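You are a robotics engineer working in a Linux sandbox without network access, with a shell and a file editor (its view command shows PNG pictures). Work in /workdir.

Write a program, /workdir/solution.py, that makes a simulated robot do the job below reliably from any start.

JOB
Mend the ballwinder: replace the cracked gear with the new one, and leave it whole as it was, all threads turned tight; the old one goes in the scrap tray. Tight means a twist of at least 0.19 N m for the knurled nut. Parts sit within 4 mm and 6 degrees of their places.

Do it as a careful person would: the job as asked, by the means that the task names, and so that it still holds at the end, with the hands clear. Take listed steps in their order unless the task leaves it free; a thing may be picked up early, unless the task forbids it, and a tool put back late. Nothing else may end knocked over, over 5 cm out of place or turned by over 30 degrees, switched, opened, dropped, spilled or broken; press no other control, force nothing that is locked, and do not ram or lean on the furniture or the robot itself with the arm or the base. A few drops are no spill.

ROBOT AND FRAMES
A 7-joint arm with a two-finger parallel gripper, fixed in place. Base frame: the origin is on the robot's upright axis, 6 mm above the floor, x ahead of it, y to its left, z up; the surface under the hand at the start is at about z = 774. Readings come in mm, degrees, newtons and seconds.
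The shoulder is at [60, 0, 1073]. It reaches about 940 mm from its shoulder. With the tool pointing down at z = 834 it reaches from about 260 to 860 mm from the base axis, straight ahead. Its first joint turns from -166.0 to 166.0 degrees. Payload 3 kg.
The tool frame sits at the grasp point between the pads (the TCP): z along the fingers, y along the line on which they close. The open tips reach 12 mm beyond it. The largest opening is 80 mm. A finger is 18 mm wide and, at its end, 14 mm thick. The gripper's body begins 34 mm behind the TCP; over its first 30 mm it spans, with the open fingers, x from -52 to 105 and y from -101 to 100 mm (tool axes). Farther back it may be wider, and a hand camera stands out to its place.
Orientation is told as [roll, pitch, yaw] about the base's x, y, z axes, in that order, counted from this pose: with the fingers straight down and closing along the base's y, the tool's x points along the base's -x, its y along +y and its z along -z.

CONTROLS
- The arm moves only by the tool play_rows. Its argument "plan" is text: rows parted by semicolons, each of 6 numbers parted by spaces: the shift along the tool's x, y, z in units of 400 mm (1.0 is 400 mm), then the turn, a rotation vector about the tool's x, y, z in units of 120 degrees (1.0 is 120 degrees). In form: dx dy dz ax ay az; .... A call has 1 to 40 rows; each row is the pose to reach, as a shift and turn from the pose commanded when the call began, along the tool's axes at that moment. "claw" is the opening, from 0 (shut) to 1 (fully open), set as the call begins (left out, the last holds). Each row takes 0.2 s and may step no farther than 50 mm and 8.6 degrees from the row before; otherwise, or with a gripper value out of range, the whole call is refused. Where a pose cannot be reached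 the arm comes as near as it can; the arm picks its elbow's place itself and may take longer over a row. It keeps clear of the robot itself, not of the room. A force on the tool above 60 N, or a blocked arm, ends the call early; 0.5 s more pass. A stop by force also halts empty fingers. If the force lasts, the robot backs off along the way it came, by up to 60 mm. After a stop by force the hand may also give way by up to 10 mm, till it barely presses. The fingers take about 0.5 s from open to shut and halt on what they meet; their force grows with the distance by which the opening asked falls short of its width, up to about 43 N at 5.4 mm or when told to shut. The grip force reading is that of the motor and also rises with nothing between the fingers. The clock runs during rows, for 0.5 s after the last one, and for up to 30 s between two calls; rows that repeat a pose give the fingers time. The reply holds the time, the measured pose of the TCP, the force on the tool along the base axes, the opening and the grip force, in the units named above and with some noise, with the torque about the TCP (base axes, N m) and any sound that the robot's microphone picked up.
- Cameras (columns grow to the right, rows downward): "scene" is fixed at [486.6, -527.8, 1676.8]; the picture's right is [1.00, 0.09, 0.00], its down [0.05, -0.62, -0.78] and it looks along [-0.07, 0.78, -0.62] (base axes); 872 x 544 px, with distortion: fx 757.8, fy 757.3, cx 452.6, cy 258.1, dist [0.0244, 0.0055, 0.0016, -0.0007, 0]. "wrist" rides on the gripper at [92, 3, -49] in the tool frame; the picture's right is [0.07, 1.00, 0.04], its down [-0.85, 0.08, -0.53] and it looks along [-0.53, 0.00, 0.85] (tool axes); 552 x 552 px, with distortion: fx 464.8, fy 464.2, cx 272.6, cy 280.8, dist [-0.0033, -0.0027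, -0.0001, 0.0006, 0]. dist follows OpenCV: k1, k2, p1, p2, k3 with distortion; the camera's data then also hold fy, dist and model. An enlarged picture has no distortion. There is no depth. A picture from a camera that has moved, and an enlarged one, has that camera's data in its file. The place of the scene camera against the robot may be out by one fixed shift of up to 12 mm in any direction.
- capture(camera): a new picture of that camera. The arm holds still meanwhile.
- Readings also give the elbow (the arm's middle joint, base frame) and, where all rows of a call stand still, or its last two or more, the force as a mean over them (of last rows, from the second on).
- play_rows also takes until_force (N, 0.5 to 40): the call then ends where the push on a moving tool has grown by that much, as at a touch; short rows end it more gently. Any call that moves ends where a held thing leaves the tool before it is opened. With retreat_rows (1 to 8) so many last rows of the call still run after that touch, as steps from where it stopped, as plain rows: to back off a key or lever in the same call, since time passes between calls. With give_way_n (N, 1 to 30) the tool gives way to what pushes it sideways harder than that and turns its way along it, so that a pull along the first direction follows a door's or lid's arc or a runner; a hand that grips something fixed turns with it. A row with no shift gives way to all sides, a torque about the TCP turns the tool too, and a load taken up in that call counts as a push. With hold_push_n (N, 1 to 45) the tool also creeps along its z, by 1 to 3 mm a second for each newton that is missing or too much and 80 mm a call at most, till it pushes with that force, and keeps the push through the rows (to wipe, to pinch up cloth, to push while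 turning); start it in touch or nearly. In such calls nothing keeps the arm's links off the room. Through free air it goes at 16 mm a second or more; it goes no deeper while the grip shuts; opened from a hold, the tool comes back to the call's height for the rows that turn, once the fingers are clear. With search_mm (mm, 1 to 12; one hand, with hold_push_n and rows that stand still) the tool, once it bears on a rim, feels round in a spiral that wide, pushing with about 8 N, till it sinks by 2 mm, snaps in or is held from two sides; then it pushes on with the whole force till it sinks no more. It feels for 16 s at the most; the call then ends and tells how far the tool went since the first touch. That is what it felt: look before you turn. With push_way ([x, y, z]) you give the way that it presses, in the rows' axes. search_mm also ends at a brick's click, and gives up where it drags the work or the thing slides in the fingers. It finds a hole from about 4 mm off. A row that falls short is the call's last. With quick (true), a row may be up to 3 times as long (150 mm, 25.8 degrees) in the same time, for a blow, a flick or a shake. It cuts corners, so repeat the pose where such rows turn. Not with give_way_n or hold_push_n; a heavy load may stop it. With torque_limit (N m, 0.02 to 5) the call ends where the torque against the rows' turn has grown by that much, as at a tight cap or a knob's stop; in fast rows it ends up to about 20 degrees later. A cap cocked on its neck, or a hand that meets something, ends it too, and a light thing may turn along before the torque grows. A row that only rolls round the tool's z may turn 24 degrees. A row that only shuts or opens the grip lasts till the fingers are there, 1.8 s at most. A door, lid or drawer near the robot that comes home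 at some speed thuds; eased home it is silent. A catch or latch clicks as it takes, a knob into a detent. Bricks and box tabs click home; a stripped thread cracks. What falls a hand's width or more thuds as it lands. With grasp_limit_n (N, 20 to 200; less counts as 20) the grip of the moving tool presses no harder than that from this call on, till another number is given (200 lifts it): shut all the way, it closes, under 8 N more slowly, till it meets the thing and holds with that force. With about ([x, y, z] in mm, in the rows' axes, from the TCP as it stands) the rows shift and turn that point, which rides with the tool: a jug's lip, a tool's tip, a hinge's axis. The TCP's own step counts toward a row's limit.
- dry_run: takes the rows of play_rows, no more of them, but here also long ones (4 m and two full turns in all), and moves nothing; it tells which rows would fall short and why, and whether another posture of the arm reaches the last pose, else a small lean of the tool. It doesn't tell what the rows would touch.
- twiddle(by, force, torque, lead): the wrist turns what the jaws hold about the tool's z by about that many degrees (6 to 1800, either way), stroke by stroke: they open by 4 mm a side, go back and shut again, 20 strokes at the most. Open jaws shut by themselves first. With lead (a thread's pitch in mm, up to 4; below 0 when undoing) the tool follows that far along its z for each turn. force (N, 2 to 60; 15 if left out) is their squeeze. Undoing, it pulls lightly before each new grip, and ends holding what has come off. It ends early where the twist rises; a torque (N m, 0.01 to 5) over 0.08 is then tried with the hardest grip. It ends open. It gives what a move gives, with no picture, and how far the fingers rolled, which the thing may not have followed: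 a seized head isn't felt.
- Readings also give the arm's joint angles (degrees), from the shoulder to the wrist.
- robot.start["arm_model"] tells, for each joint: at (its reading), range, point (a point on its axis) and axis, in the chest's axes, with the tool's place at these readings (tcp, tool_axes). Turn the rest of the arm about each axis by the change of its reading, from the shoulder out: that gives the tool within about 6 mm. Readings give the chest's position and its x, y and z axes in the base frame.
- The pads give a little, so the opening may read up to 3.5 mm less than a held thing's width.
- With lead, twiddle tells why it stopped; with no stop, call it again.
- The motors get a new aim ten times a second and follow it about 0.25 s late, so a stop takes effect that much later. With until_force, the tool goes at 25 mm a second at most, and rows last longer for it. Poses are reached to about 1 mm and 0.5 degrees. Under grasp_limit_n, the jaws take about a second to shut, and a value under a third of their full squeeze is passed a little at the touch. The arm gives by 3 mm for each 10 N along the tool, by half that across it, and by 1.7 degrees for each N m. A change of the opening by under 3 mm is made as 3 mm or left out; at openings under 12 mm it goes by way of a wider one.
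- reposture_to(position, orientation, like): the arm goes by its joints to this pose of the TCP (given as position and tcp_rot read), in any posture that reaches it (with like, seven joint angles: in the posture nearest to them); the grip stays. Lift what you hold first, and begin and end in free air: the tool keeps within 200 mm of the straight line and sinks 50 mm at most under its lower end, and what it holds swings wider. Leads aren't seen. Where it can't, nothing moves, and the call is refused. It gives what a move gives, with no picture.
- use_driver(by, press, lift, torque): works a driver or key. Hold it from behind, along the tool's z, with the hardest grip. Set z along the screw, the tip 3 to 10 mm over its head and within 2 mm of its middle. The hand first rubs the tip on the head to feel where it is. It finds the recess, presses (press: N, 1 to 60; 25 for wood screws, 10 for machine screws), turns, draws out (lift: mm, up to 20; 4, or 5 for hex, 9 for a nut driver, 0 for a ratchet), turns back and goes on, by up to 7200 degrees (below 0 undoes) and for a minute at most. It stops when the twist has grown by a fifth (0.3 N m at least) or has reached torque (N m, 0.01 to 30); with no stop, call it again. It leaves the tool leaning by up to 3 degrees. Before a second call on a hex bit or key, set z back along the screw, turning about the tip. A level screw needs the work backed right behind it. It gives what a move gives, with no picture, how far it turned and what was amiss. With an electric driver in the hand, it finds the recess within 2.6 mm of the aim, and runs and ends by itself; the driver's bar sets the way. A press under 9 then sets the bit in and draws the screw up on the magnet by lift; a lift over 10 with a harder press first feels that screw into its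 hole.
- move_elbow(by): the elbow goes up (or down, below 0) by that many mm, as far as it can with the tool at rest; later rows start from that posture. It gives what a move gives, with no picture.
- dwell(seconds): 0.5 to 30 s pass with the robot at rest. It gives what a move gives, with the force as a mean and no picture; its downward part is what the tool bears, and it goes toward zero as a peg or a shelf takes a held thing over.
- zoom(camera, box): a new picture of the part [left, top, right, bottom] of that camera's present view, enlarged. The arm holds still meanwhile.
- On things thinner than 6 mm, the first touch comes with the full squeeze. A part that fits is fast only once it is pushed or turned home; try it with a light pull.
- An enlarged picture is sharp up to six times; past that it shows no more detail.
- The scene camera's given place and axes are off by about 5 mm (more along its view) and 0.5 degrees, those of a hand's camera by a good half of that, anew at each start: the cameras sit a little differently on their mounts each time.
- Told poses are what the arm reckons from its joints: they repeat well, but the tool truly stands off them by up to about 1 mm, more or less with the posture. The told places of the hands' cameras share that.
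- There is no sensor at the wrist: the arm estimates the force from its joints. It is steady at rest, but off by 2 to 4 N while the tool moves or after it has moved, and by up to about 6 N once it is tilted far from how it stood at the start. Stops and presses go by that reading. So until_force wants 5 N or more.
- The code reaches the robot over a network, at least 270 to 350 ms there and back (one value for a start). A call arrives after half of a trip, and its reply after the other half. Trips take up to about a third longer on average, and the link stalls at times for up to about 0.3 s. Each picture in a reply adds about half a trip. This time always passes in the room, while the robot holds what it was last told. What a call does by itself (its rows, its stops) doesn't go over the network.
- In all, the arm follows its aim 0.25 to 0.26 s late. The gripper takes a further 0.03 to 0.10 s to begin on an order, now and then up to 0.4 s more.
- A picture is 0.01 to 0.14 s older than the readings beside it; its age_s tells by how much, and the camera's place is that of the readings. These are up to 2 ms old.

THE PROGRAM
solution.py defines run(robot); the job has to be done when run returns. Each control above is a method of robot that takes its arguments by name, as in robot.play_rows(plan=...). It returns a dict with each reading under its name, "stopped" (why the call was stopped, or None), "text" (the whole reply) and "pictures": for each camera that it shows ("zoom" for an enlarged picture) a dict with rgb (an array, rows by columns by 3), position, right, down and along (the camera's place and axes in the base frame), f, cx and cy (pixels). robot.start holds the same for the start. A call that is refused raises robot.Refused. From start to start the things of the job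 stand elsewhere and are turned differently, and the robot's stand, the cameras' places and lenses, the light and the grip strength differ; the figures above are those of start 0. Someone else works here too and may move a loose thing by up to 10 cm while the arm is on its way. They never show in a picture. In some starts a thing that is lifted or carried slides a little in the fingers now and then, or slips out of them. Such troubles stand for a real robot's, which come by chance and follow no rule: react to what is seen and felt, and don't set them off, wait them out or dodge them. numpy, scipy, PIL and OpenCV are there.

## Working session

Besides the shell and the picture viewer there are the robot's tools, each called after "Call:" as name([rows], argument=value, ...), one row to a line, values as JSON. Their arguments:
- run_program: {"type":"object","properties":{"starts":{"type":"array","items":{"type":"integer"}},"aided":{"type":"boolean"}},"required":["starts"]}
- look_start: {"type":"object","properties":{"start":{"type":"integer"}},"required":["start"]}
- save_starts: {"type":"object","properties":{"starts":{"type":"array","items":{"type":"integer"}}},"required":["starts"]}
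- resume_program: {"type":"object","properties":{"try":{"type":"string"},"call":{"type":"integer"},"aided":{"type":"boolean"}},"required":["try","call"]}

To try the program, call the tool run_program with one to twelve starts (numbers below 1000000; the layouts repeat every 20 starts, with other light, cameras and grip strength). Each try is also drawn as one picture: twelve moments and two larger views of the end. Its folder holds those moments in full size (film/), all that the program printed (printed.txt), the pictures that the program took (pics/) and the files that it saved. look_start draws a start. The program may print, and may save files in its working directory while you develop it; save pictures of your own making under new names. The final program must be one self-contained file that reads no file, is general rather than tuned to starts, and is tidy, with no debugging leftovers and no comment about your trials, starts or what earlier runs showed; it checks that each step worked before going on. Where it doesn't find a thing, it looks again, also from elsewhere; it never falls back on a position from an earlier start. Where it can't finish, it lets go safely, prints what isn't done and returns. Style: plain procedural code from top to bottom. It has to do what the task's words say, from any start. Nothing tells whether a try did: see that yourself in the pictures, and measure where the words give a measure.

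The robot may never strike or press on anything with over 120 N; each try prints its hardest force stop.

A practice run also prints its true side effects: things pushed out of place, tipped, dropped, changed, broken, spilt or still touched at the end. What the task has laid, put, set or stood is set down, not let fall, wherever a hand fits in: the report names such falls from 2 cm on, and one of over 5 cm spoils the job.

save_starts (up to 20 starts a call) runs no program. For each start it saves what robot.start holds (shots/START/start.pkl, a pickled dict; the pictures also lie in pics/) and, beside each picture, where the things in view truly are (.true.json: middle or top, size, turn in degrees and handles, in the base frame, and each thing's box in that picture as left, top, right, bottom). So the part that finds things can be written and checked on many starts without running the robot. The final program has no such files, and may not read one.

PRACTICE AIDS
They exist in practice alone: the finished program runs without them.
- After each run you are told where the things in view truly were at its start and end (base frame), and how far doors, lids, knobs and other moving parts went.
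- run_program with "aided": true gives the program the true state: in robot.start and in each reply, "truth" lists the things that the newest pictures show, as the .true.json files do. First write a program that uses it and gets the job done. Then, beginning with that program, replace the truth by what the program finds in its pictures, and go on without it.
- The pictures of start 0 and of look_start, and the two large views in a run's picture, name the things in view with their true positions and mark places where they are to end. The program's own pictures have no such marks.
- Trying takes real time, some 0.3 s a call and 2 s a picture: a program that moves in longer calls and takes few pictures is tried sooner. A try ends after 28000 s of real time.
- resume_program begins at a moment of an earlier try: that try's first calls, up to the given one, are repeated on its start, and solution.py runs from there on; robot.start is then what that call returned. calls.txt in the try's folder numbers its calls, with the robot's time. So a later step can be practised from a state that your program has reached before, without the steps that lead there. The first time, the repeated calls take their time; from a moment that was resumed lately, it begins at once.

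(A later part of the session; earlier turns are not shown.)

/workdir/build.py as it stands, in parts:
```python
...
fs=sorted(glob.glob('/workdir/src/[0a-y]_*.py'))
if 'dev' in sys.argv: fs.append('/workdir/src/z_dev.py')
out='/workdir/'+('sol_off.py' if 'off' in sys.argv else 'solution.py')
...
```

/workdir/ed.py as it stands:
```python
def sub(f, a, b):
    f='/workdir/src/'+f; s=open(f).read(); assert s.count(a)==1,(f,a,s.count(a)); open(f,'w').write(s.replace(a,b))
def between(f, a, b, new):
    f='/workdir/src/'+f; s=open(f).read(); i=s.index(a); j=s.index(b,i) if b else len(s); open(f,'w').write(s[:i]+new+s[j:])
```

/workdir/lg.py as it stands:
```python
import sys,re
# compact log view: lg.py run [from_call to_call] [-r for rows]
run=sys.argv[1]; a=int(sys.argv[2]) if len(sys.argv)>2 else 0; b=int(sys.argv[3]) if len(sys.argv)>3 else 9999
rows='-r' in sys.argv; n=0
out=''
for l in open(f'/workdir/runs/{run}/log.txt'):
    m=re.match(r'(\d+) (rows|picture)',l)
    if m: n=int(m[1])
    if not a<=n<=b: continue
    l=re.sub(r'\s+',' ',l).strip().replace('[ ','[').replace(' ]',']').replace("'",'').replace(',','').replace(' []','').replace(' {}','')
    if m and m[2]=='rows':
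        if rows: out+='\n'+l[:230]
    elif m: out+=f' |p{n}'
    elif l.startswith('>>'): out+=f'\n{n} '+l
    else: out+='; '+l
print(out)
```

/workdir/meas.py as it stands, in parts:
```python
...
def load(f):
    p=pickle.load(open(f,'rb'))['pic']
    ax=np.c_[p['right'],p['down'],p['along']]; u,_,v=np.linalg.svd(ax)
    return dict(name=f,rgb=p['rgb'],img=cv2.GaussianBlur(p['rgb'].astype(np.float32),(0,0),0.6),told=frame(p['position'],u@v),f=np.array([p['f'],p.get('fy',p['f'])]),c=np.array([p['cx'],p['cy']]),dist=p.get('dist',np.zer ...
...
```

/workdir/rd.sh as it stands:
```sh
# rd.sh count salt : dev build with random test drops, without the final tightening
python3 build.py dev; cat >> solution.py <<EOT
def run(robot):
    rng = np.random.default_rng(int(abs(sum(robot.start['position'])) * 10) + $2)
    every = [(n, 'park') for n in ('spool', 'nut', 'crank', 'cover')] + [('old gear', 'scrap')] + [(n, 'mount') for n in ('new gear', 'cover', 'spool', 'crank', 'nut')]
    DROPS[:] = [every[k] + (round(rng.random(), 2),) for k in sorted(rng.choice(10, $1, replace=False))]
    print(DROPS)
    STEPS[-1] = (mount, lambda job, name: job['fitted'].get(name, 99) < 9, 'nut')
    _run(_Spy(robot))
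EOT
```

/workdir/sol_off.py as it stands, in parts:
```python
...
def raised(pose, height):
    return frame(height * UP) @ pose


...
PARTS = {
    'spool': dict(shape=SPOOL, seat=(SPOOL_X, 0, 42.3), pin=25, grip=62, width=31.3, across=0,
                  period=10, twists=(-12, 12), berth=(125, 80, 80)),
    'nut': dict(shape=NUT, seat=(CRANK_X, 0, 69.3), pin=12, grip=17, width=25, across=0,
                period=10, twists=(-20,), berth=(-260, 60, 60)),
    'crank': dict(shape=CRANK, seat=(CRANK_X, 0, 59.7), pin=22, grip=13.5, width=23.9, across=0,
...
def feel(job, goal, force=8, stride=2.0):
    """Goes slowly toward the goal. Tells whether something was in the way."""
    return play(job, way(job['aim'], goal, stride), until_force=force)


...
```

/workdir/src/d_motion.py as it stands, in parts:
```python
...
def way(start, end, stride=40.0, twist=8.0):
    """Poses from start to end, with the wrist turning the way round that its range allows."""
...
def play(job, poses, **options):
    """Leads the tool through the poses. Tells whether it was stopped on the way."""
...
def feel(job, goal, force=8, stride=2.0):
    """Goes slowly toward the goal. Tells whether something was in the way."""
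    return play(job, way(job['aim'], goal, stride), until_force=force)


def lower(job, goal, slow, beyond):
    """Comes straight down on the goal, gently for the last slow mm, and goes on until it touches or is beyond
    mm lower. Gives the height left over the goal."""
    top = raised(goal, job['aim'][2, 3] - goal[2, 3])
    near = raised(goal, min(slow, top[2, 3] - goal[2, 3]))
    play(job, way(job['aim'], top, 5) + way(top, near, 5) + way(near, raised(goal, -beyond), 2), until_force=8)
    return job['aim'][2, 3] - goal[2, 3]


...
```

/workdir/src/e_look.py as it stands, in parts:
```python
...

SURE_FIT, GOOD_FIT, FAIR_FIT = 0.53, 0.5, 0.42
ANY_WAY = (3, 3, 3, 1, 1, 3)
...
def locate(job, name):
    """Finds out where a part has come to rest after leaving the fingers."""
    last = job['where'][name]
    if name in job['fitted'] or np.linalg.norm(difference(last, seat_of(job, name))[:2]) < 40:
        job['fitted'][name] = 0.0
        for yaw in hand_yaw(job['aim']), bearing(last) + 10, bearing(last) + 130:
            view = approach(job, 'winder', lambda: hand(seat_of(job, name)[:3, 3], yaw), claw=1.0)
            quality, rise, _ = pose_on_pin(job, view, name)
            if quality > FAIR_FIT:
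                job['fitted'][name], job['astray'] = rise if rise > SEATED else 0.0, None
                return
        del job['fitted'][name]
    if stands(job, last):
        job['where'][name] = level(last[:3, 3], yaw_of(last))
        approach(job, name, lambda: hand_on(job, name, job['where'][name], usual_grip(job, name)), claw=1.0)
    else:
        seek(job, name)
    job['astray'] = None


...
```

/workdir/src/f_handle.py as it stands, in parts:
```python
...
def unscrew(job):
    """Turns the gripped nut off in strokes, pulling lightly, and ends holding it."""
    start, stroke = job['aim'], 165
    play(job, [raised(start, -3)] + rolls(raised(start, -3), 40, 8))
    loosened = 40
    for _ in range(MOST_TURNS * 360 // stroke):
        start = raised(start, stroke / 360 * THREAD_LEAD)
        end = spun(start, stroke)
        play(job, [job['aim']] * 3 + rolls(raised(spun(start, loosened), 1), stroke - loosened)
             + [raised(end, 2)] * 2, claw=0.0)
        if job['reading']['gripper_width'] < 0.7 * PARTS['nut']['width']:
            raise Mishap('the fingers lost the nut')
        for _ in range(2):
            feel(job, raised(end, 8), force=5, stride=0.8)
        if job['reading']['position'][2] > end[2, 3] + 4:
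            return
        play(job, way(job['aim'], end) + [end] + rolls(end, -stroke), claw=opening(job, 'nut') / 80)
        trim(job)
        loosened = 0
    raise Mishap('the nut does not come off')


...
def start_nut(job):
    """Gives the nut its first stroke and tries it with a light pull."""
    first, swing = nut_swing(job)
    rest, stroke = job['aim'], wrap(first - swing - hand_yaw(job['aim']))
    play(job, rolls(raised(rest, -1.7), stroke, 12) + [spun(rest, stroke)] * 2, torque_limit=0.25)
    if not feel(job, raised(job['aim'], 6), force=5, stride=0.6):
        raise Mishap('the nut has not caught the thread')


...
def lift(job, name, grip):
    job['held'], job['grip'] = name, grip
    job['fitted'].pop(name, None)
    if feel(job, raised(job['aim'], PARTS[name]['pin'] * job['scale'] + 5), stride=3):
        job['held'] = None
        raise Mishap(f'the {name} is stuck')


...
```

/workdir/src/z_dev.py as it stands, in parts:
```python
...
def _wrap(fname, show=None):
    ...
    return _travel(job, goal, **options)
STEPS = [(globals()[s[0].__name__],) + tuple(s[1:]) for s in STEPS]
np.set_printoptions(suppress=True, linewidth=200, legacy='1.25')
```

```bash
cd /workdir && python3 lg.py 034_start17 62 86 -r | sed 's/\["stopped.*got"\]/STOP/; s/ rows / /; s/until_force/uf/; s/; feel.*by [-0-9.]*//' | awk '{$0=substr($0,1,135)}1' | sed 's/ t [0-9.]* / /' | tail -24;  python3 lg.py 034_start15 283 330 | cut -c1-420
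```

```text
62 8 {uf: 8.0} [567.5 -60.8 903.0] [0.0 -0.2 143.6] F [0.4 -0.9 0.3] Tz -0.1 w 40.8; lower 0.0
63 1 {claw: 0.0 grasp_limit_n: 200.0} [567.5 -60.9 903.2] [0.0 -0.2 143.6] F [0.3 -1.0 0.5] Tz -0.09 w 30.0 [mean force: [0.41 
64 10 {uf: 8.0} [567.6 -61.0 933.3] [0.0 -0.2 143.6] F [0.7 -0.5 -0.6] Tz -0.25 w 30.0
66 13 [419.1 -188.1 973.4] [-0.1 0.1 121.8] F [0.4 -0.8 -0.5] Tz -0.01 w 29.8 |p67
68 38 {uf: 8.0} [420.0 -188.3 838.1] [-0.1 0.0 121.8] F [0.8 -0.8 0.2] Tz 0.01 w 29.8 ["stopped in row 35: the force on the too
69 1 {claw: 0.52 grasp_limit_n: 200.0} [420.0 -188.3 838.0] [-0.1 0.0 121.8] F [0.9 -0.7 -0.5] Tz 0.01 w 41.8 [mean force: [0.9
70 6 {uf: 8.0} [419.9 -188.2 867.7] [-0.1 0.0 121.8] F [0.5 -1.1 -0.7] Tz 0.11 w 41.8
71 2 [420.0 -188.6 919.0] [-0.1 0.1 121.8] F [0.1 -1.4 -1.7] Tz -0.18 w 41.8
71 >> locate spool
72 2 {claw: 1.0} [420.1 -188.3 919.4] [-0.1 0.1 126.8] F [2.0 -0.2 -1.3] Tz -0.08 w 80.0 |p73; match 0.78 [0.3 -0.3 0. 0.5]
73 >> park nut
73 >> take nut
74 20 {claw: 1.0} [556.8 23.8 918.7] [0.0 0.1 -33.2] F [1.2 -0.6 0.1] Tz -0.02 w 80.0
75 1 {claw: 1.0} [563.8 33.8 918.2] [0.1 0.1 -41.0] F [0.7 -0.2 0.8] Tz -0.13 w 80.0 |p76; match 0.72 [0.1 0.1 0.1 0.1]
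77 1 {claw: 0.44 grasp_limit_n: 200.0} [563.9 34.5 918.6] [0.1 0.1 -40.9] F [1.3 0.1 0.1] Tz -0.08 w 34.4 [mean force: [1.33 0.
78 12 {uf: 8.0} [563.5 34.4 879.8] [0.1 0.1 -40.9] F [0.1 -0.4 0.8] Tz 0.01 w 34.4; lower 0.0
79 1 {claw: 0.0 grasp_limit_n: 200.0} [563.5 34.6 879.9] [0.1 0.1 -40.9] F [0.6 1.2 0.9] Tz 0.02 w 25.6 [mean force: [0.3 0.39 
79 >> unscrew
80 7 [563.3 34.1 880.0] [0.1 0.1 -1.3] F [-0.5 -1.3 7.3] Tz 0.12 w 25.6
81 12 {claw: 0.0} [563.8 33.7 880.5] [0.2 0.1 124.0] F [2.3 -1.5 -6.8] Tz -0.04 w 25.6
82 8 {uf: 5.0} [563.8 35.0 885.3] [-0.2 0.0 124.0] F [0.8 -1.8 -11.2] Tz 0.02 w 25.6; BASE 82 [-1. 3. 3. 0.]
83 1 {uf: 5.0} [563.8 34.9 885.3] [-0.2 0.0 124.0] F [0.6 -1.4 -10.9] Tz 0.02 w 25.6 [mean force: [0.68 -1.43 -10.96]]
84 6 {uf: 8.0} [564.0 34.2 904.8] [-0.1 0.0 123.9] F [1.6 -1.9 -11.4] Tz -0.22 w 25.6; BASE 84 [-1. 4. 13. 1.]; INHAND 84 [-1.2
86 13 [405.1 196.7 909.1] [-0.1 -0.1 151.9] F [2.2 -1.0 -10.1] Tz -0.08 w 25.6; BASE 86 [-132. 172. 3. 31.]; INHAND 86 [-1.1 0.
 |p283; match 0.75 [0.1 0.1 -0. -0.]; match 0.73 [0.2 0.1 -0.1 -0.]; pose_on_pin new gear (0.81 0.4 array([-0.3 0.  0.4 -0.  -0.  -0.]))
283 >> mount cover
283 >> take cover |p285; match 0.74 [0.2 -0. -0.1 -0.]; lower 0.0; feel False short by 0.0; TESTDROP (cover mount 0.88); INHAND 292 [223.4 -7.9 124.2] tilt 177 yaw 3; INHAND 293 [224.3 -8. 126.3] tilt 178 yaw 3; !! the cover slipped out of the fingers; feel False short by 0.0
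296 >> locate cover |p298; match 0.44 [0.2 -0.3 0.2 0.1]; match 0.58 [0. -0.1 -0.2 0.1]; pose_on_pin cover (0.43 -0.9 array([-0.2 -0.1 -0.8 0.4 0.  0.1]))
298 >> mount spool
298 >> take spool |p300; match 0.84 [0.1 0.1 0.1 -0.4]; lower 0.0; feel False short by 0.0; TESTDROP (spool mount 0.98); INHAND 307 [19.9 -164.6 120.7] tilt 99 yaw 168; INHAND 308 [5.3 -165.4 121.8] tilt 98 yaw 160; !! the spool slipped out of the fingers; feel False short by 0.0
311 >> locate spool |p313; match 0.3 [-3.6 -1.2 -0.1 0.8]; match 0.34 [-1. -1.2 0.1 0.6]
313 >> seek winder |p315 |p317 |p319 |p321; scan winder (False 0.46 ); pose_on_pin spool (0.09 0.1 array([-0.1 -0.2 0.2 -0.1 0.1 -0.])) |p324; match 0.31 [-0.5 -1. 0.1 0.9]; match 0.39 [-0. -1. 0. 0.8]
324 >> seek winder |p326 |p328 |p330
```

```bash
cd /workdir && for n in cover spool crank nut "new gear"; do echo -n "$n: "; cat runs/0{23,26,31}*/log.txt | grep "pose_on_pin $n" | sed 's/.*(\(0\.[0-9]*\), .*/\1/' | sort -n | tr '\n' ' '; echo; done; cat > /tmp/e7.py <<'EOF'
import sys; sys.path.insert(0,'/workdir')
from ed import *
sub('d_motion.py',"def lower(",'''def load(job):
    """The downward pull on the tool (N), from the force reading and from how far the arm gives."""
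    return ((job['aim'][2, 3] - job['reading']['position'][2]) / 0.3 - job['reading']['wrist_force'][2]) / 2


def comes_free(job, rise, force, stride):
    """Pulls gently upward. Tells whether the gripped part came along by itself; if not, the pull is taken back."""
    start = job['aim']
    if not all(feel(job, raised(start, rise), force, stride) for _ in range(2)) and load(job) < 4.5:
        return True
    play(job, way(job['aim'], start, 3))
    return False


def lower(''')
between('f_handle.py',"        for _ in range(2):\n            feel","        play(job, way(job['aim'], end) + [end]","""        if load(job) < 3 and comes_free(job, 6, force=5, stride=0.8):
            return
""")
sub('f_handle.py',"    if not feel(job, raised(job['aim'], 6), force=5, stride=0.6):","    if comes_free(job, 6, force=5, stride=0.6):")
sub('f_handle.py',"    if feel(job, raised(job['aim'], PARTS[name]['pin'] * job['scale'] + 5), stride=3):","    if not comes_free(job, PARTS[name]['pin'] * job['scale'] + 5, force=8, stride=3):")
sub('z_dev.py',"STEPS = [","_wrap('load', lambda job, r: round(r, 1))\nSTEPS = [")
EOF
python3 /tmp/e7.py
```

```text
cover: 0.72 0.79 0.8 0.82 0.83 0.84 0.87 0.88 0.91 0.92 0.92 0.93 0.93 
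spool: 0.1 0.1 0.1 0.79 0.8 0.8 0.81 0.81 0.81 0.81 0.81 0.82 0.82 0.83 
crank: 0.18 0.19 0.24 0.41 0.47 0.47 0.57 0.58 0.6 0.62 0.64 0.69 0.71 0.72 0.72 0.72 0.73 0.73 0.74 0.75 0.75 0.76 0.79 0.79 0.8 0.8 0.81 
nut: 0.65 0.67 0.69 0.69 0.7 0.71 0.71 0.71 0.71 0.72 0.72 0.72 0.72 0.73 0.74 0.74 0.74 0.75 0.79 
new gear: 0.12 0.12 0.12 0.17 0.19 0.23 0.7 0.75 0.78 0.78 0.79 0.79 0.79 0.8 0.81 0.82 0.83 0.83 0.85 
```

```bash
cd /workdir && python3 - <<'EOF'
from ed import *
sub('e_look.py',"""            if quality > FAIR_FIT:
                job['fitted'][name]""","""            if quality > SURE_FIT:
                job['fitted'][name]""")
sub('e_look.py',"0.53, 0.5, 0.42","0.55, 0.5, 0.42")
EOF
bash rd.sh 4 1
```

```text
(no output)
```

Call:
run_program(starts=[16,17,19], aided=true)

```text
start 16: the program ran to its end; ended at 1062 s after 376 calls; force stops 0; side effects: none; picture: runs/035_start16/film.png
truly, at the start (base frame, mm): ballwinder base middle [252.0, 637.0, 843.0], turned -5.0 degrees; large gear middle [190.0, 643.0, 845.0], turned -5.0 degrees; new gear middle [405.0, 606.0, 812.0], turned 37.0 degrees; gear cover middle [239.0, 638.0, 849.0], turned -5.0 degrees; winding spool middle [289.0, 634.0, 885.0], turned -5.0 degrees; crank middle [167.0, 645.0, 880.0], turned 175.0 degrees; knurled nut middle [190.0, 643.0, 881.0], turned -5.0 degrees; scrap top [-5.0, 703.0, 805.0], turned -172.0 degrees; purple project board middle [241.0, 654.0, 790.0], turned 0.0 degrees; scrap tray middle [-5.0, 703.0, 811.0], turned -172.0 degrees
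truly, at the end (base frame, mm): ballwinder base middle [252.0, 638.0, 843.0], turned -5.0 degrees; large gear middle [190.0, 643.0, 845.0], turned -5.0 degrees; small gear middle [289.0, 635.0, 843.0], turned -6.0 degrees; new gear middle [249.0, 638.0, 828.0], turned -59.0 degrees; gear cover middle [327.0, 478.0, 788.0], turned -3.0 degrees; winding spool middle [358.0, 411.0, 818.0], turned -21.0 degrees; crank middle [155.0, 427.0, 796.0], turned 30.0 degrees; knurled nut middle [8.0, 486.0, 787.0], turned -26.0 degrees; cracked gear middle [-6.0, 704.0, 816.0], turned 26.0 degrees; scrap top [-5.0, 705.0, 805.0], turned -172.0 degrees; purple project board middle [241.0, 654.0, 790.0], turned 0.0 degrees; starch bottle trigger middle [382.0, 1013.0, 958.0], turned to -0.0 degrees (shut 0.0, open 20.0); thread spool middle [551.0, 804.0, 802.0], turned -65.0 degrees
truly, parts that move: iron heat dial turns from 0 (shut) to 270 (open) degrees: 0 at the start, 0 to 0 on the way, 0 at the end; starch bottle trigger turns from 0 (shut) to 20 (open) degrees: -0 at the start, -0 to -0 on the way, -0 at the end
[('nut', 'park', 0.88), ('old gear', 'scrap', 0.63), ('cover', 'mount', 0.63), ('crank', 'mount', 0.64)]
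scale 1.019 true 1.022 err [0.9 0.8 0.1] yaw 0.1 mount [ 0.1  0.8 -2.2 -0.3  0.2  0.1] board [-1. -2.] 0.0 [575. 220.] [579.0, 220.0, 24.0]
call 109 Trouble: the nut slipped out of the fingers.
call 130 Trouble: the crank slipped out of the fingers.
call 232 Trouble: the crank slipped out of the fingers.
call 283 Trouble: the old gear slipped out of the fingers.
call 334 Trouble: the cover slipped out of the fingers.
call 345 Trouble: the hand cannot get there.
call 348 Trouble: the hand cannot get there.
call 351 Trouble: the hand cannot get there.
call 354 Trouble: the hand cannot get there.
call 357 Trouble: the hand cannot get there.
call 360 Trouble: the hand cannot get there.
call 363 Trouble: the hand cannot get there.
call 366 Trouble: the hand cannot get there.
call 369 Trouble: the hand cannot get there.
call 372 Trouble: the hand cannot get there.
call 375 Trouble: the hand cannot get there.
Not done: mount the cover, mount the spool, mount the crank, mount the nut.

start 17: the program ran to its end; ended at 777 s after 311 calls; force stops 0; side effects: none; picture: runs/035_start17/film.png
truly, at the start (base frame, mm): ballwinder base middle [566.0, -26.0, 835.0], turned -88.0 degrees; large gear middle [564.0, 34.0, 836.0], turned -88.0 degrees; new gear middle [566.0, -228.0, 805.0], turned 3.0 degrees; gear cover middle [566.0, -14.0, 840.0], turned -88.0 degrees; winding spool middle [567.0, -61.0, 875.0], turned -88.0 degrees; crank middle [564.0, 57.0, 871.0], turned 92.0 degrees; knurled nut middle [564.0, 34.0, 872.0], turned -88.0 degrees; scrap top [643.0, 178.0, 799.0], turned 28.0 degrees; small orange t-shirt middle [410.0, 390.0, 803.0], its own corners (two of the hem, then the upper outer ends) [[418.0, 311.0, 772.0], [406.0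, 383.0, 772.0], [506.0, 444.0, 772.0], [336.0, 332.0, 772.0]], the middle of its top edge [428.0, 475.0, 776.0], 20% lying open; scrap tray middle [643.0, 178.0, 805.0], turned 28.0 degrees
truly, at the end (base frame, mm): ballwinder base middle [567.0, -26.0, 835.0], turned -88.0 degrees; large gear middle [564.0, 34.0, 836.0], turned -88.0 degrees; small gear middle [568.0, -62.0, 835.0], turned -88.0 degrees; new gear middle [578.0, -21.0, 826.0], turned 151.0 degrees; gear cover middle [384.0, -17.0, 779.0], turned -63.0 degrees; winding spool middle [419.0, -188.0, 810.0], turned -105.0 degrees; crank middle [408.0, 117.0, 788.0], turned 122.0 degrees; knurled nut middle [406.0, 196.0, 779.0], turned -110.0 degrees; cracked gear middle [646.0, 176.0, 809.0], turned -153.0 degrees; scrap top [646.0, 177.0, 799.0], turned 28.0 degrees
truly, parts that move: iron heat dial turns from 0 (shut) to 270 (open) degrees: 0 at the start, 0 to 0 on the way, 0 at the end; starch bottle trigger turns from 0 (shut) to 20 (open) degrees: -0 at the start, -0 to -0 on the way, -0 at the end
[('spool', 'park', 0.03), ('cover', 'park', 0.45), ('old gear', 'scrap', 0.33), ('new gear', 'mount', 0.93)]
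scale 0.993 true 0.994 err [-0.2  0.2 -0.4] yaw -0.3 mount [ 4.4 -0.6  1.7  0.1 -0.1  0.3] board [-0.  0.] -0.0 [606. 216.] [604.0, 213.0, 24.0]
call 47 Trouble: the spool slipped out of the fingers.
call 161 Trouble: the cover slipped out of the fingers.
call 183 Trouble: the old gear slipped out of the fingers.
call 251 Trouble: the new gear slipped out of the fingers.
call 270 Trouble: the hand cannot get there.
call 274 Trouble: the hand cannot get there.
call 278 Trouble: the hand cannot get there.
call 282 Trouble: the hand cannot get there.
call 286 Trouble: the hand cannot get there.
call 290 Trouble: the hand cannot get there.
call 294 Trouble: the hand cannot get there.
call 298 Trouble: the hand cannot get there.
call 302 Trouble: the hand cannot get there.
call 306 Trouble: the hand cannot get there.
call 310 Trouble: the hand cannot get there.
Not done: mount the new gear, mount the cover, mount the spool, mount the crank, mount the nut.

start 19: the program ran to its end; ended at 885 s after 335 calls; force stops 0; side effects: none; picture: runs/035_start19/film.png
truly, at the start (base frame, mm): ballwinder base middle [567.0, 270.0, 849.0], turned -28.0 degrees; large gear middle [515.0, 297.0, 851.0], turned -28.0 degrees; new gear middle [612.0, 104.0, 820.0], turned -126.0 degrees; gear cover middle [557.0, 275.0, 854.0], turned -28.0 degrees; winding spool middle [598.0, 253.0, 889.0], turned -28.0 degrees; crank middle [496.0, 308.0, 885.0], turned 152.0 degrees; knurled nut middle [515.0, 297.0, 885.0], turned -28.0 degrees; scrap top [431.0, 472.0, 813.0], turned 130.0 degrees; scrap tray middle [431.0, 472.0, 819.0], turned 130.0 degrees; purple project board middle [563.0, 267.0, 797.0], turned -49.0 degrees; iron heat dial middle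 [406.0, 699.0, 864.0], turned to 0.0 degrees (shut 0.0, open 270.0); small orange t-shirt middle [110.0, 513.0, 816.0], its own corners (two of the hem, then the upper outer ends) [[167.0, 458.0, 786.0], [112.0, 506.0, 786.0], [149.0, 616.0, 786.0], [90.0, 421.0, 786.0]], the middle of its top edge [70.0, 590.0, 789.0], 20% lying open
truly, at the end (base frame, mm): ballwinder base middle [566.0, 270.0, 849.0], turned -27.0 degrees; large gear middle [514.0, 297.0, 851.0], turned -28.0 degrees; gear cover middle [555.0, 276.0, 854.0], turned -27.0 degrees; winding spool middle [596.0, 254.0, 889.0], turned -37.0 degrees; crank middle [493.0, 309.0, 883.0], turned 153.0 degrees; knurled nut middle [514.0, 297.0, 890.0], turned 81.0 degrees; cracked gear middle [427.0, 475.0, 824.0], turned -32.0 degrees; scrap top [429.0, 472.0, 813.0], turned 130.0 degrees; purple project board middle [564.0, 268.0, 797.0], turned -49.0 degrees; scrap tray middle [429.0, 472.0, 819.0], turned 130.0 degrees; ballwinder leaflet middle [705.0, 580.0, 917.0], turned -48.0 degrees; starch bottle trigger middle [901.0, 399.0, 965.0], turned to -0.0 degrees (shut 0.0, open 20.0)
truly, parts that move: iron heat dial turns from 0 (shut) to 270 (open) degrees: 0 at the start, 0 to 0 on the way, 0 at the end; starch bottle trigger turns from 0 (shut) to 20 (open) degrees: -0 at the start, -0 to -0 on the way, -0 at the end; bobbin winder start key slides from 0 (shut) to 2 (open) mm: -0 at the start, -0 to -0 on the way, -0 at the end
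[('nut', 'park', 0.72), ('new gear', 'mount', 0.25), ('cover', 'mount', 0.54), ('crank', 'mount', 0.54)]
scale 0.978 true 0.978 err [-0.2  0.6  0.7] yaw -0.2 mount [-1.1 -0.4  2.6  0.   0.1  0.1] board [-0. -1.] 0.1 [591. 221.] [588.0, 218.0, 25.0]
call 103 Trouble: the nut slipped out of the fingers.
call 172 Trouble: the new gear slipped out of the fingers.
call 207 Trouble: the cover slipped out of the fingers.
call 259 Trouble: the crank slipped out of the fingers.
call 298 Trouble: the fingers did not close on the nut.
The ballwinder is mended and the cracked gear is in the scrap tray.
```

```bash
cd /workdir && ls && wc -l src/*.py && cat src/a_geom.py src/b_parts.py
```

```text
all.txt
build.py
dt.sh
ed.py
exp.py
lg.py
lib0.py
meas.py
mont.py
off.py
pics
pk.py
rd.sh
rl.py
runs
sh.py
shots
sol_off.py
solution.py
src
src_v1
src_v2
src_v3
src_v4
start0
t1.py
t2.py
t3.py
t4.py
t5.py
t6.py
t7.py
t8.py
t9.py
top.py
tr.py
tw.py
tw.sh
v
  145 src/a_geom.py
  134 src/b_parts.py
  220 src/c_vision.py
  246 src/d_motion.py
  298 src/e_look.py
  242 src/f_handle.py
   72 src/g_run.py
  108 src/z_dev.py
 1465 total
"""Mends the ballwinder: takes it apart, scraps the cracked gear, fits the new one and puts it together again.

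Things are found by laying the outlines of simple models on the edges in the wrist camera's pictures. Poses are
4 x 4 matrices in the base frame, in mm. All that is known at a moment is kept in the dict called job.
"""
import itertools

import cv2
import numpy as np
from scipy.optimize import least_squares
from scipy.spatial.transform import Rotation

UP = np.array([0.0, 0.0, 1.0])
FINGERS_DOWN = np.diag([-1.0, 1.0, -1.0])


# ---------------------------------------------------------------- frames

def turn(axis, degrees):
    return Rotation.from_euler(axis, degrees, degrees=True).as_matrix()


def frame(place=(0, 0, 0), axes=np.eye(3)):
    pose = np.eye(4)
    pose[:3, :3], pose[:3, 3] = axes, place
    return pose


def level(place, yaw):
    return frame(place, turn('z', yaw))


def apply(pose, points):
    return np.asarray(points, float) @ pose[:3, :3].T + pose[:3, 3]


def nudged(pose, change):
    """The pose shifted by change[:3] (mm) and turned in place by change[3:] (degrees)."""
    spin = Rotation.from_rotvec(change[3:6], degrees=True).as_matrix()
    return frame(pose[:3, 3] + change[:3], spin @ pose[:3, :3])


def raised(pose, height):
    return frame(height * UP) @ pose


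def spun(pose, degrees):
    return frame(pose[:3, 3], turn('z', degrees) @ pose[:3, :3])


def difference(pose, other):
    """The shift and turn that nudge the other pose into this one."""
    spin = Rotation.from_matrix(pose[:3, :3] @ other[:3, :3].T).as_rotvec(degrees=True)
    return np.r_[pose[:3, 3] - other[:3, 3], spin]


def distance(pose, other):
    return np.linalg.norm(pose[:3, 3] - other[:3, 3])


def nearest_on(path, pose):
    """The pose that is nearest to this one on the straight lines between the path's poses."""
    spans = [(start, difference(end, start)) for start, end in zip(path, path[1:])]
    feet = [nudged(start, span * np.clip(difference(pose, start) @ span / (span @ span + 1e-9), 0, 1))
            for start, span in spans]
    return min(feet, key=lambda foot: np.linalg.norm(difference(foot, pose)))


def yaw_of(pose):
    return np.degrees(np.arctan2(pose[1, 0], pose[0, 0]))


def tilt_of(pose):
    return np.degrees(np.arccos(np.clip(pose[2, 2], -1, 1)))


def wrap(angle, period=360.0):
    return (angle + period / 2) % period - period / 2


def unit(vectors):
    return vectors / np.maximum(np.linalg.norm(vectors, axis=-1, keepdims=True), 1e-9)


# ---------------------------------------------------------------- shapes

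def circle(radius, z, x=0.0, y=0.0):
    angles = np.linspace(0, 2 * np.pi, 36, endpoint=False)
    return np.c_[x + radius * np.cos(angles), y + radius * np.sin(angles), np.full(36, z)]


def rectangle(x0, x1, y0, y1, z):
    return np.array([[x0, y0, z], [x1, y0, z], [x1, y1, z], [x0, y1, z]], float)


def solid(low, high, creases='top side'):
    """A convex body between two outlines. Edges that aren't creases show only against the background."""
    count = len(low)
    low_next, high_next = np.roll(low, -1, 0), np.roll(high, -1, 0)
    side = unit(np.cross(low_next - low, high - low))
    up = np.tile(UP, (count, 1))
    normals = np.vstack([side, UP, -UP])
    return dict(start=np.vstack([low, high, low]), end=np.vstack([low_next, high_next, high]),
                left=np.vstack([side, side, side]), right=np.vstack([-up, up, np.roll(side, 1, 0)]),
                crease=np.repeat([True, 'top' in creases, 'side' in creases], count),
                bodies=[(normals, np.sum(normals * np.vstack([low, high[0], low[0]]), 1))])


def cone(r0, r1, z0, z1, x=0.0, y=0.0, creases='top'):
    return solid(circle(r0, z0, x, y), circle(r1, z1, x, y), creases)


def block(x0, x1, y0, y1, z0, z1, creases='top side'):
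    return solid(rectangle(x0, x1, y0, y1, z0), rectangle(x0, x1, y0, y1, z1), creases)


def rim(outline, facing=UP):
    """The edge of a hole in a flat face."""
    face = np.tile(facing, (len(outline), 1))
    return dict(start=outline, end=np.roll(outline, -1, 0), left=face, right=face,
                crease=np.ones(len(outline), bool), bodies=[])


def placed(shape, pose):
    scale = np.linalg.norm(pose[:3, 0])
    axes, place = pose[:3, :3] / scale, pose[:3, 3]
    return dict(start=apply(pose, shape['start']), end=apply(pose, shape['end']),
                left=shape['left'] @ axes.T, right=shape['right'] @ axes.T, crease=shape['crease'],
                bodies=[(normals @ axes.T, scale * reach + normals @ axes.T @ place)
                        for normals, reach in shape['bodies']])


def joined(*shapes):
    whole = {key: np.concatenate([shape[key] for shape in shapes]) for key in shapes[0] if key != 'bodies'}
    return dict(whole, bodies=[body for shape in shapes for body in shape['bodies']])


def screen(shape):
    """The shape as something that only hides what lies behind it."""
    return {key: value if key == 'bodies' else value[:0] for key, value in shape.items()}


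def clearances(bodies, points):
    """About how far each point lies outside of each body."""
    return np.array([(points @ normals.T - reach).max(-1) for normals, reach in bodies])


# ---------------------------------------------------------------- the ballwinder's parts
# Sizes are in mm for a winder of nominal size; the true scale is measured by the camera. Each part's
# frame is at the middle of its foot. The winder's is under the cover's middle, x from crank to spool.

CRANK_X, GEAR_X, SPOOL_X = -48.2, 9.7, 48.2
SPOOL_TOP = 120.8
TOOTH_PITCH = 18.0
THREAD_LEAD = 1.0
SEATED, ON_THREAD = 2.5, 9.0  # how far over its seat a part may seem to be, and a nut that has just been started
BOARD_HEIGHT = 24.0
TABLE_HEIGHT = 774.0  # only to aim the first look


def tooth_outline(width, z):
    half = np.array([[20.5, 1.85 * width, z], [23.5, 1.6 * width, z], [26.0, 0.6 * width, z]])
    return np.vstack([half * [1, -1, 1], half[::-1]])


TOOTH = joined(solid(tooth_outline(0.36, 0), tooth_outline(1, 1.9), ''),
               solid(tooth_outline(1, 1.9), tooth_outline(1, 5.7), ''),
               solid(tooth_outline(1, 5.7), tooth_outline(0.36, 7.6), ''))
GEAR_BLANK = joined(screen(cone(21, 21, 0, 7.6)), rim(circle(21, 7.6)), cone(8.6, 8.6, 7.6, 20.1, creases=''),
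                    cone(8.6, 7.7, 20.1, 21), rim(circle(4, 21)), rim(circle(21, 0), -UP), rim(circle(4.5, 0), -UP))
GEAR = joined(GEAR_BLANK, *[placed(TOOTH, level((0, 0, 0), angle)) for angle in np.arange(9, 360, TOOTH_PITCH)])
COVER = joined(block(-90, 90, -42.1, 42.1, 0.5, 3), block(-5.4, 5.4, -20.2, 20.2, 3, 14.8),
               rim(circle(11.5, 3, CRANK_X)), rim(circle(11.5, 3, SPOOL_X)))
SPOOL = joined(cone(26.9, 26.9, 0, 3.7), cone(18.2, 15.4, 3.7, 74.5, creases=''), cone(15.4, 13.5, 74.5, 78.5),
               rim(circle(9, 0), -UP))
CRANK = joined(block(-12.5, 12.5, -12.5, 12.5, 0, 9.5), rim(rectangle(-7.4, 7.4, -7.4, 7.4, 9.5)),
               block(-57.4, -12.5, -6.5, 6.5, 1.1, 8.8), cone(7.5, 7.5, 8.8, 32.7, -49.9, creases=''),
               cone(7.5, 5.7, 32.7, 35.5, -49.9), rim(rectangle(-7.4, 7.4, -7.4, 7.4, 0), -UP))
NUT = joined(cone(8.1, 8.1, 0, 6.9), cone(13.6, 13.6, 6.9, 15.8, creases=''), cone(13.2, 12.5, 15.8, 17.3),
             rim(circle(3.1, 17.3)), rim(circle(3.1, 0), -UP))
CASE = joined(block(-95.4, 118.8, -45.8, 45.8, 0, 13, ''),
              block(-90, 90, -42.1, -39.4, 13, 38.2), block(-90, 90, 39.4, 42.1, 13, 38.2),
              block(-90, -87.3, -42.1, 42.1, 13, 38.2), block(87.3, 90, -42.1, 42.1, 13, 38.2),
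              rim(circle(30.6, 23, CRANK_X)), screen(cone(30.6, 30.6, 15, 23, CRANK_X)),
              cone(10.6, 10.6, 23, 59, CRANK_X, creases=''), screen(cone(9.8, 8, 59, 69, CRANK_X)),
              cone(2.8, 2.8, 69, 80.5, CRANK_X, creases=''),
              cone(10.6, 10.6, 23, 41.2, SPOOL_X), cone(7.7, 7.7, 41.2, 63.3, SPOOL_X, creases=''),
              cone(7.7, 6, 63.3, 66.1, SPOOL_X), rim(circle(4, 66.1, SPOOL_X)))
YARN_GUIDE = cone(10, 10, 13, 83, 108, 30)
TRAY = joined(rim(np.vstack([circle(10.5, 19, 29.5 * x, 29.5 * y)[np.arange(9 * k, 9 * k + 10, 3) % 36]
                             for k, (x, y) in enumerate([(1, 1), (-1, 1), (-1, -1), (1, -1)])])),
              rim(rectangle(-30, 30, -30, 30, 0), -UP),
              *[placed(screen(block(35, 38, -35, 35, 0, 17)), level((0, 0, 0), yaw)) for yaw in range(0, 360, 90)])

# seat: its place on the winder; pin: how far it has to rise from there to be free; grip: the height of the grasp
# point; width: what the pads hold there; across: the hand's yaw on it; period: a turn that leaves it alike;
# twists: the turns to try when it is held up on its way down the pin; berth: where along the front of the board it
# is best parked, and the length and depth of table that it needs.
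GEAR_FACTS = dict(shape=GEAR_BLANK, seat=(GEAR_X, 0, 15.1), pin=25, grip=21.5, width=15.5, across=0,
                  period=TOOTH_PITCH, twists=(-5, 5, -10), berth=(250, 80, 80))
PARTS = {
    'spool': dict(shape=SPOOL, seat=(SPOOL_X, 0, 42.3), pin=25, grip=62, width=31.3, across=0,
                  period=10, twists=(-12, 12), berth=(125, 80, 80)),
    'nut': dict(shape=NUT, seat=(CRANK_X, 0, 69.3), pin=12, grip=17, width=25, across=0,
                period=10, twists=(-20,), berth=(-260, 60, 60)),
    'crank': dict(shape=CRANK, seat=(CRANK_X, 0, 59.7), pin=22, grip=13.5, width=23.9, across=0,
                  period=360, twists=(-6, 6, -15, 15, -30, 30), berth=(-180, 80, 80)),
    'cover': dict(shape=COVER, seat=(0, 0, 38.4), pin=43, grip=16.8, width=10.5, across=90,
                  period=360, twists=(-1.5, 1.5), berth=(-20, 200, 110)),
    'old gear': GEAR_FACTS,
    'new gear': GEAR_FACTS,
}

# Where a part that has fallen over can be taken: the middle between the pads, the line on which they close (the
# part's y, turned about its x by a roll and then about its z by one of the yaws), and the width.
ALL_ROUND = range(0, 180, 15)
PINCHES = {
    'spool': [((0, 0, 60), 0, ALL_ROUND, 31.5), ((0, 0, 35), 0, ALL_ROUND, 33.3)],
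    'nut': [((0, 0, 12), 0, ALL_ROUND, 25), ((0, 0, 8.6), 90, [0], 17)],
    'crank': [((0, 0, 5), 0, [0], 23.9), ((-50, 0, 25), 0, ALL_ROUND, 14.5), ((-28, 0, 5), 0, [0], 12.5),
              ((-28, 0, 5), 90, [0], 7.5), ((0, 0, 5), 90, [0], 9.3)],
    'cover': [((0, 0, 10), 0, [90], 10.5)],
    **dict.fromkeys(('old gear', 'new gear'), [((0, 0, 15), 0, ALL_ROUND, 15.5), ((0, 0, 4), 0, ALL_ROUND, 50.5),
                                               ((0, 0, 10.5), 90, [0], 20.7)]),
}


def drooping(degrees):
    """The crank's pose on its seat, where without the nut its arm sinks."""
    return frame((0.15 * degrees, 0, 0.15 * degrees), turn('y', -degrees))


def shape_of(job, name, without=None):
    if name != 'winder':
        return TRAY if name == 'tray' else PARTS[name]['shape']
    shapes = {part: PARTS[part]['shape'] for part in job['fitted'] if part != without}
    if 'crank' in shapes and job['fitted'].get('nut') != 0:
        shapes['crank'] = placed(screen(CRANK), drooping(9))
    return joined(CASE, *[placed(shape, raised(frame(PARTS[part]['seat']), job['fitted'][part]))
                          for part, shape in shapes.items()])


def sized(job, pose):
    return pose @ np.diag([job['scale']] * 3 + [1.0])


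def on_winder(job, place):
    return job['where']['winder'] @ frame(np.array(place) * job['scale'])


def seat_of(job, name):
    return on_winder(job, PARTS[name]['seat'])


def on_pin(job, name):
    return raised(seat_of(job, name), job['fitted'][name])


def bulk_of(job, name):
    return joined(GEAR_BLANK, cone(26, 26, 0, 7.6)) if 'gear' in name else shape_of(job, name)


def corners_of(job, name, pose):
    return apply(sized(job, pose), bulk_of(job, name)['start'])


def resting(job, name, place, axes):
    """The pose of a thing, turned like this, that has its middle over the place and its lowest point at that height."""
    corners = corners_of(job, name, frame(axes=axes))
    return frame(place - np.r_[(corners.min(0) + corners.max(0))[:2] / 2, corners[:, 2].min()], axes)


def is_round(name):
    return name in PARTS and PARTS[name]['period'] < 90


def stands(job, pose):
    """Whether this is an upright pose on the table, on the board or in the tray."""
    return tilt_of(pose) < 6 and pose[2, 3] < job['board'][2, 3] + 10
```

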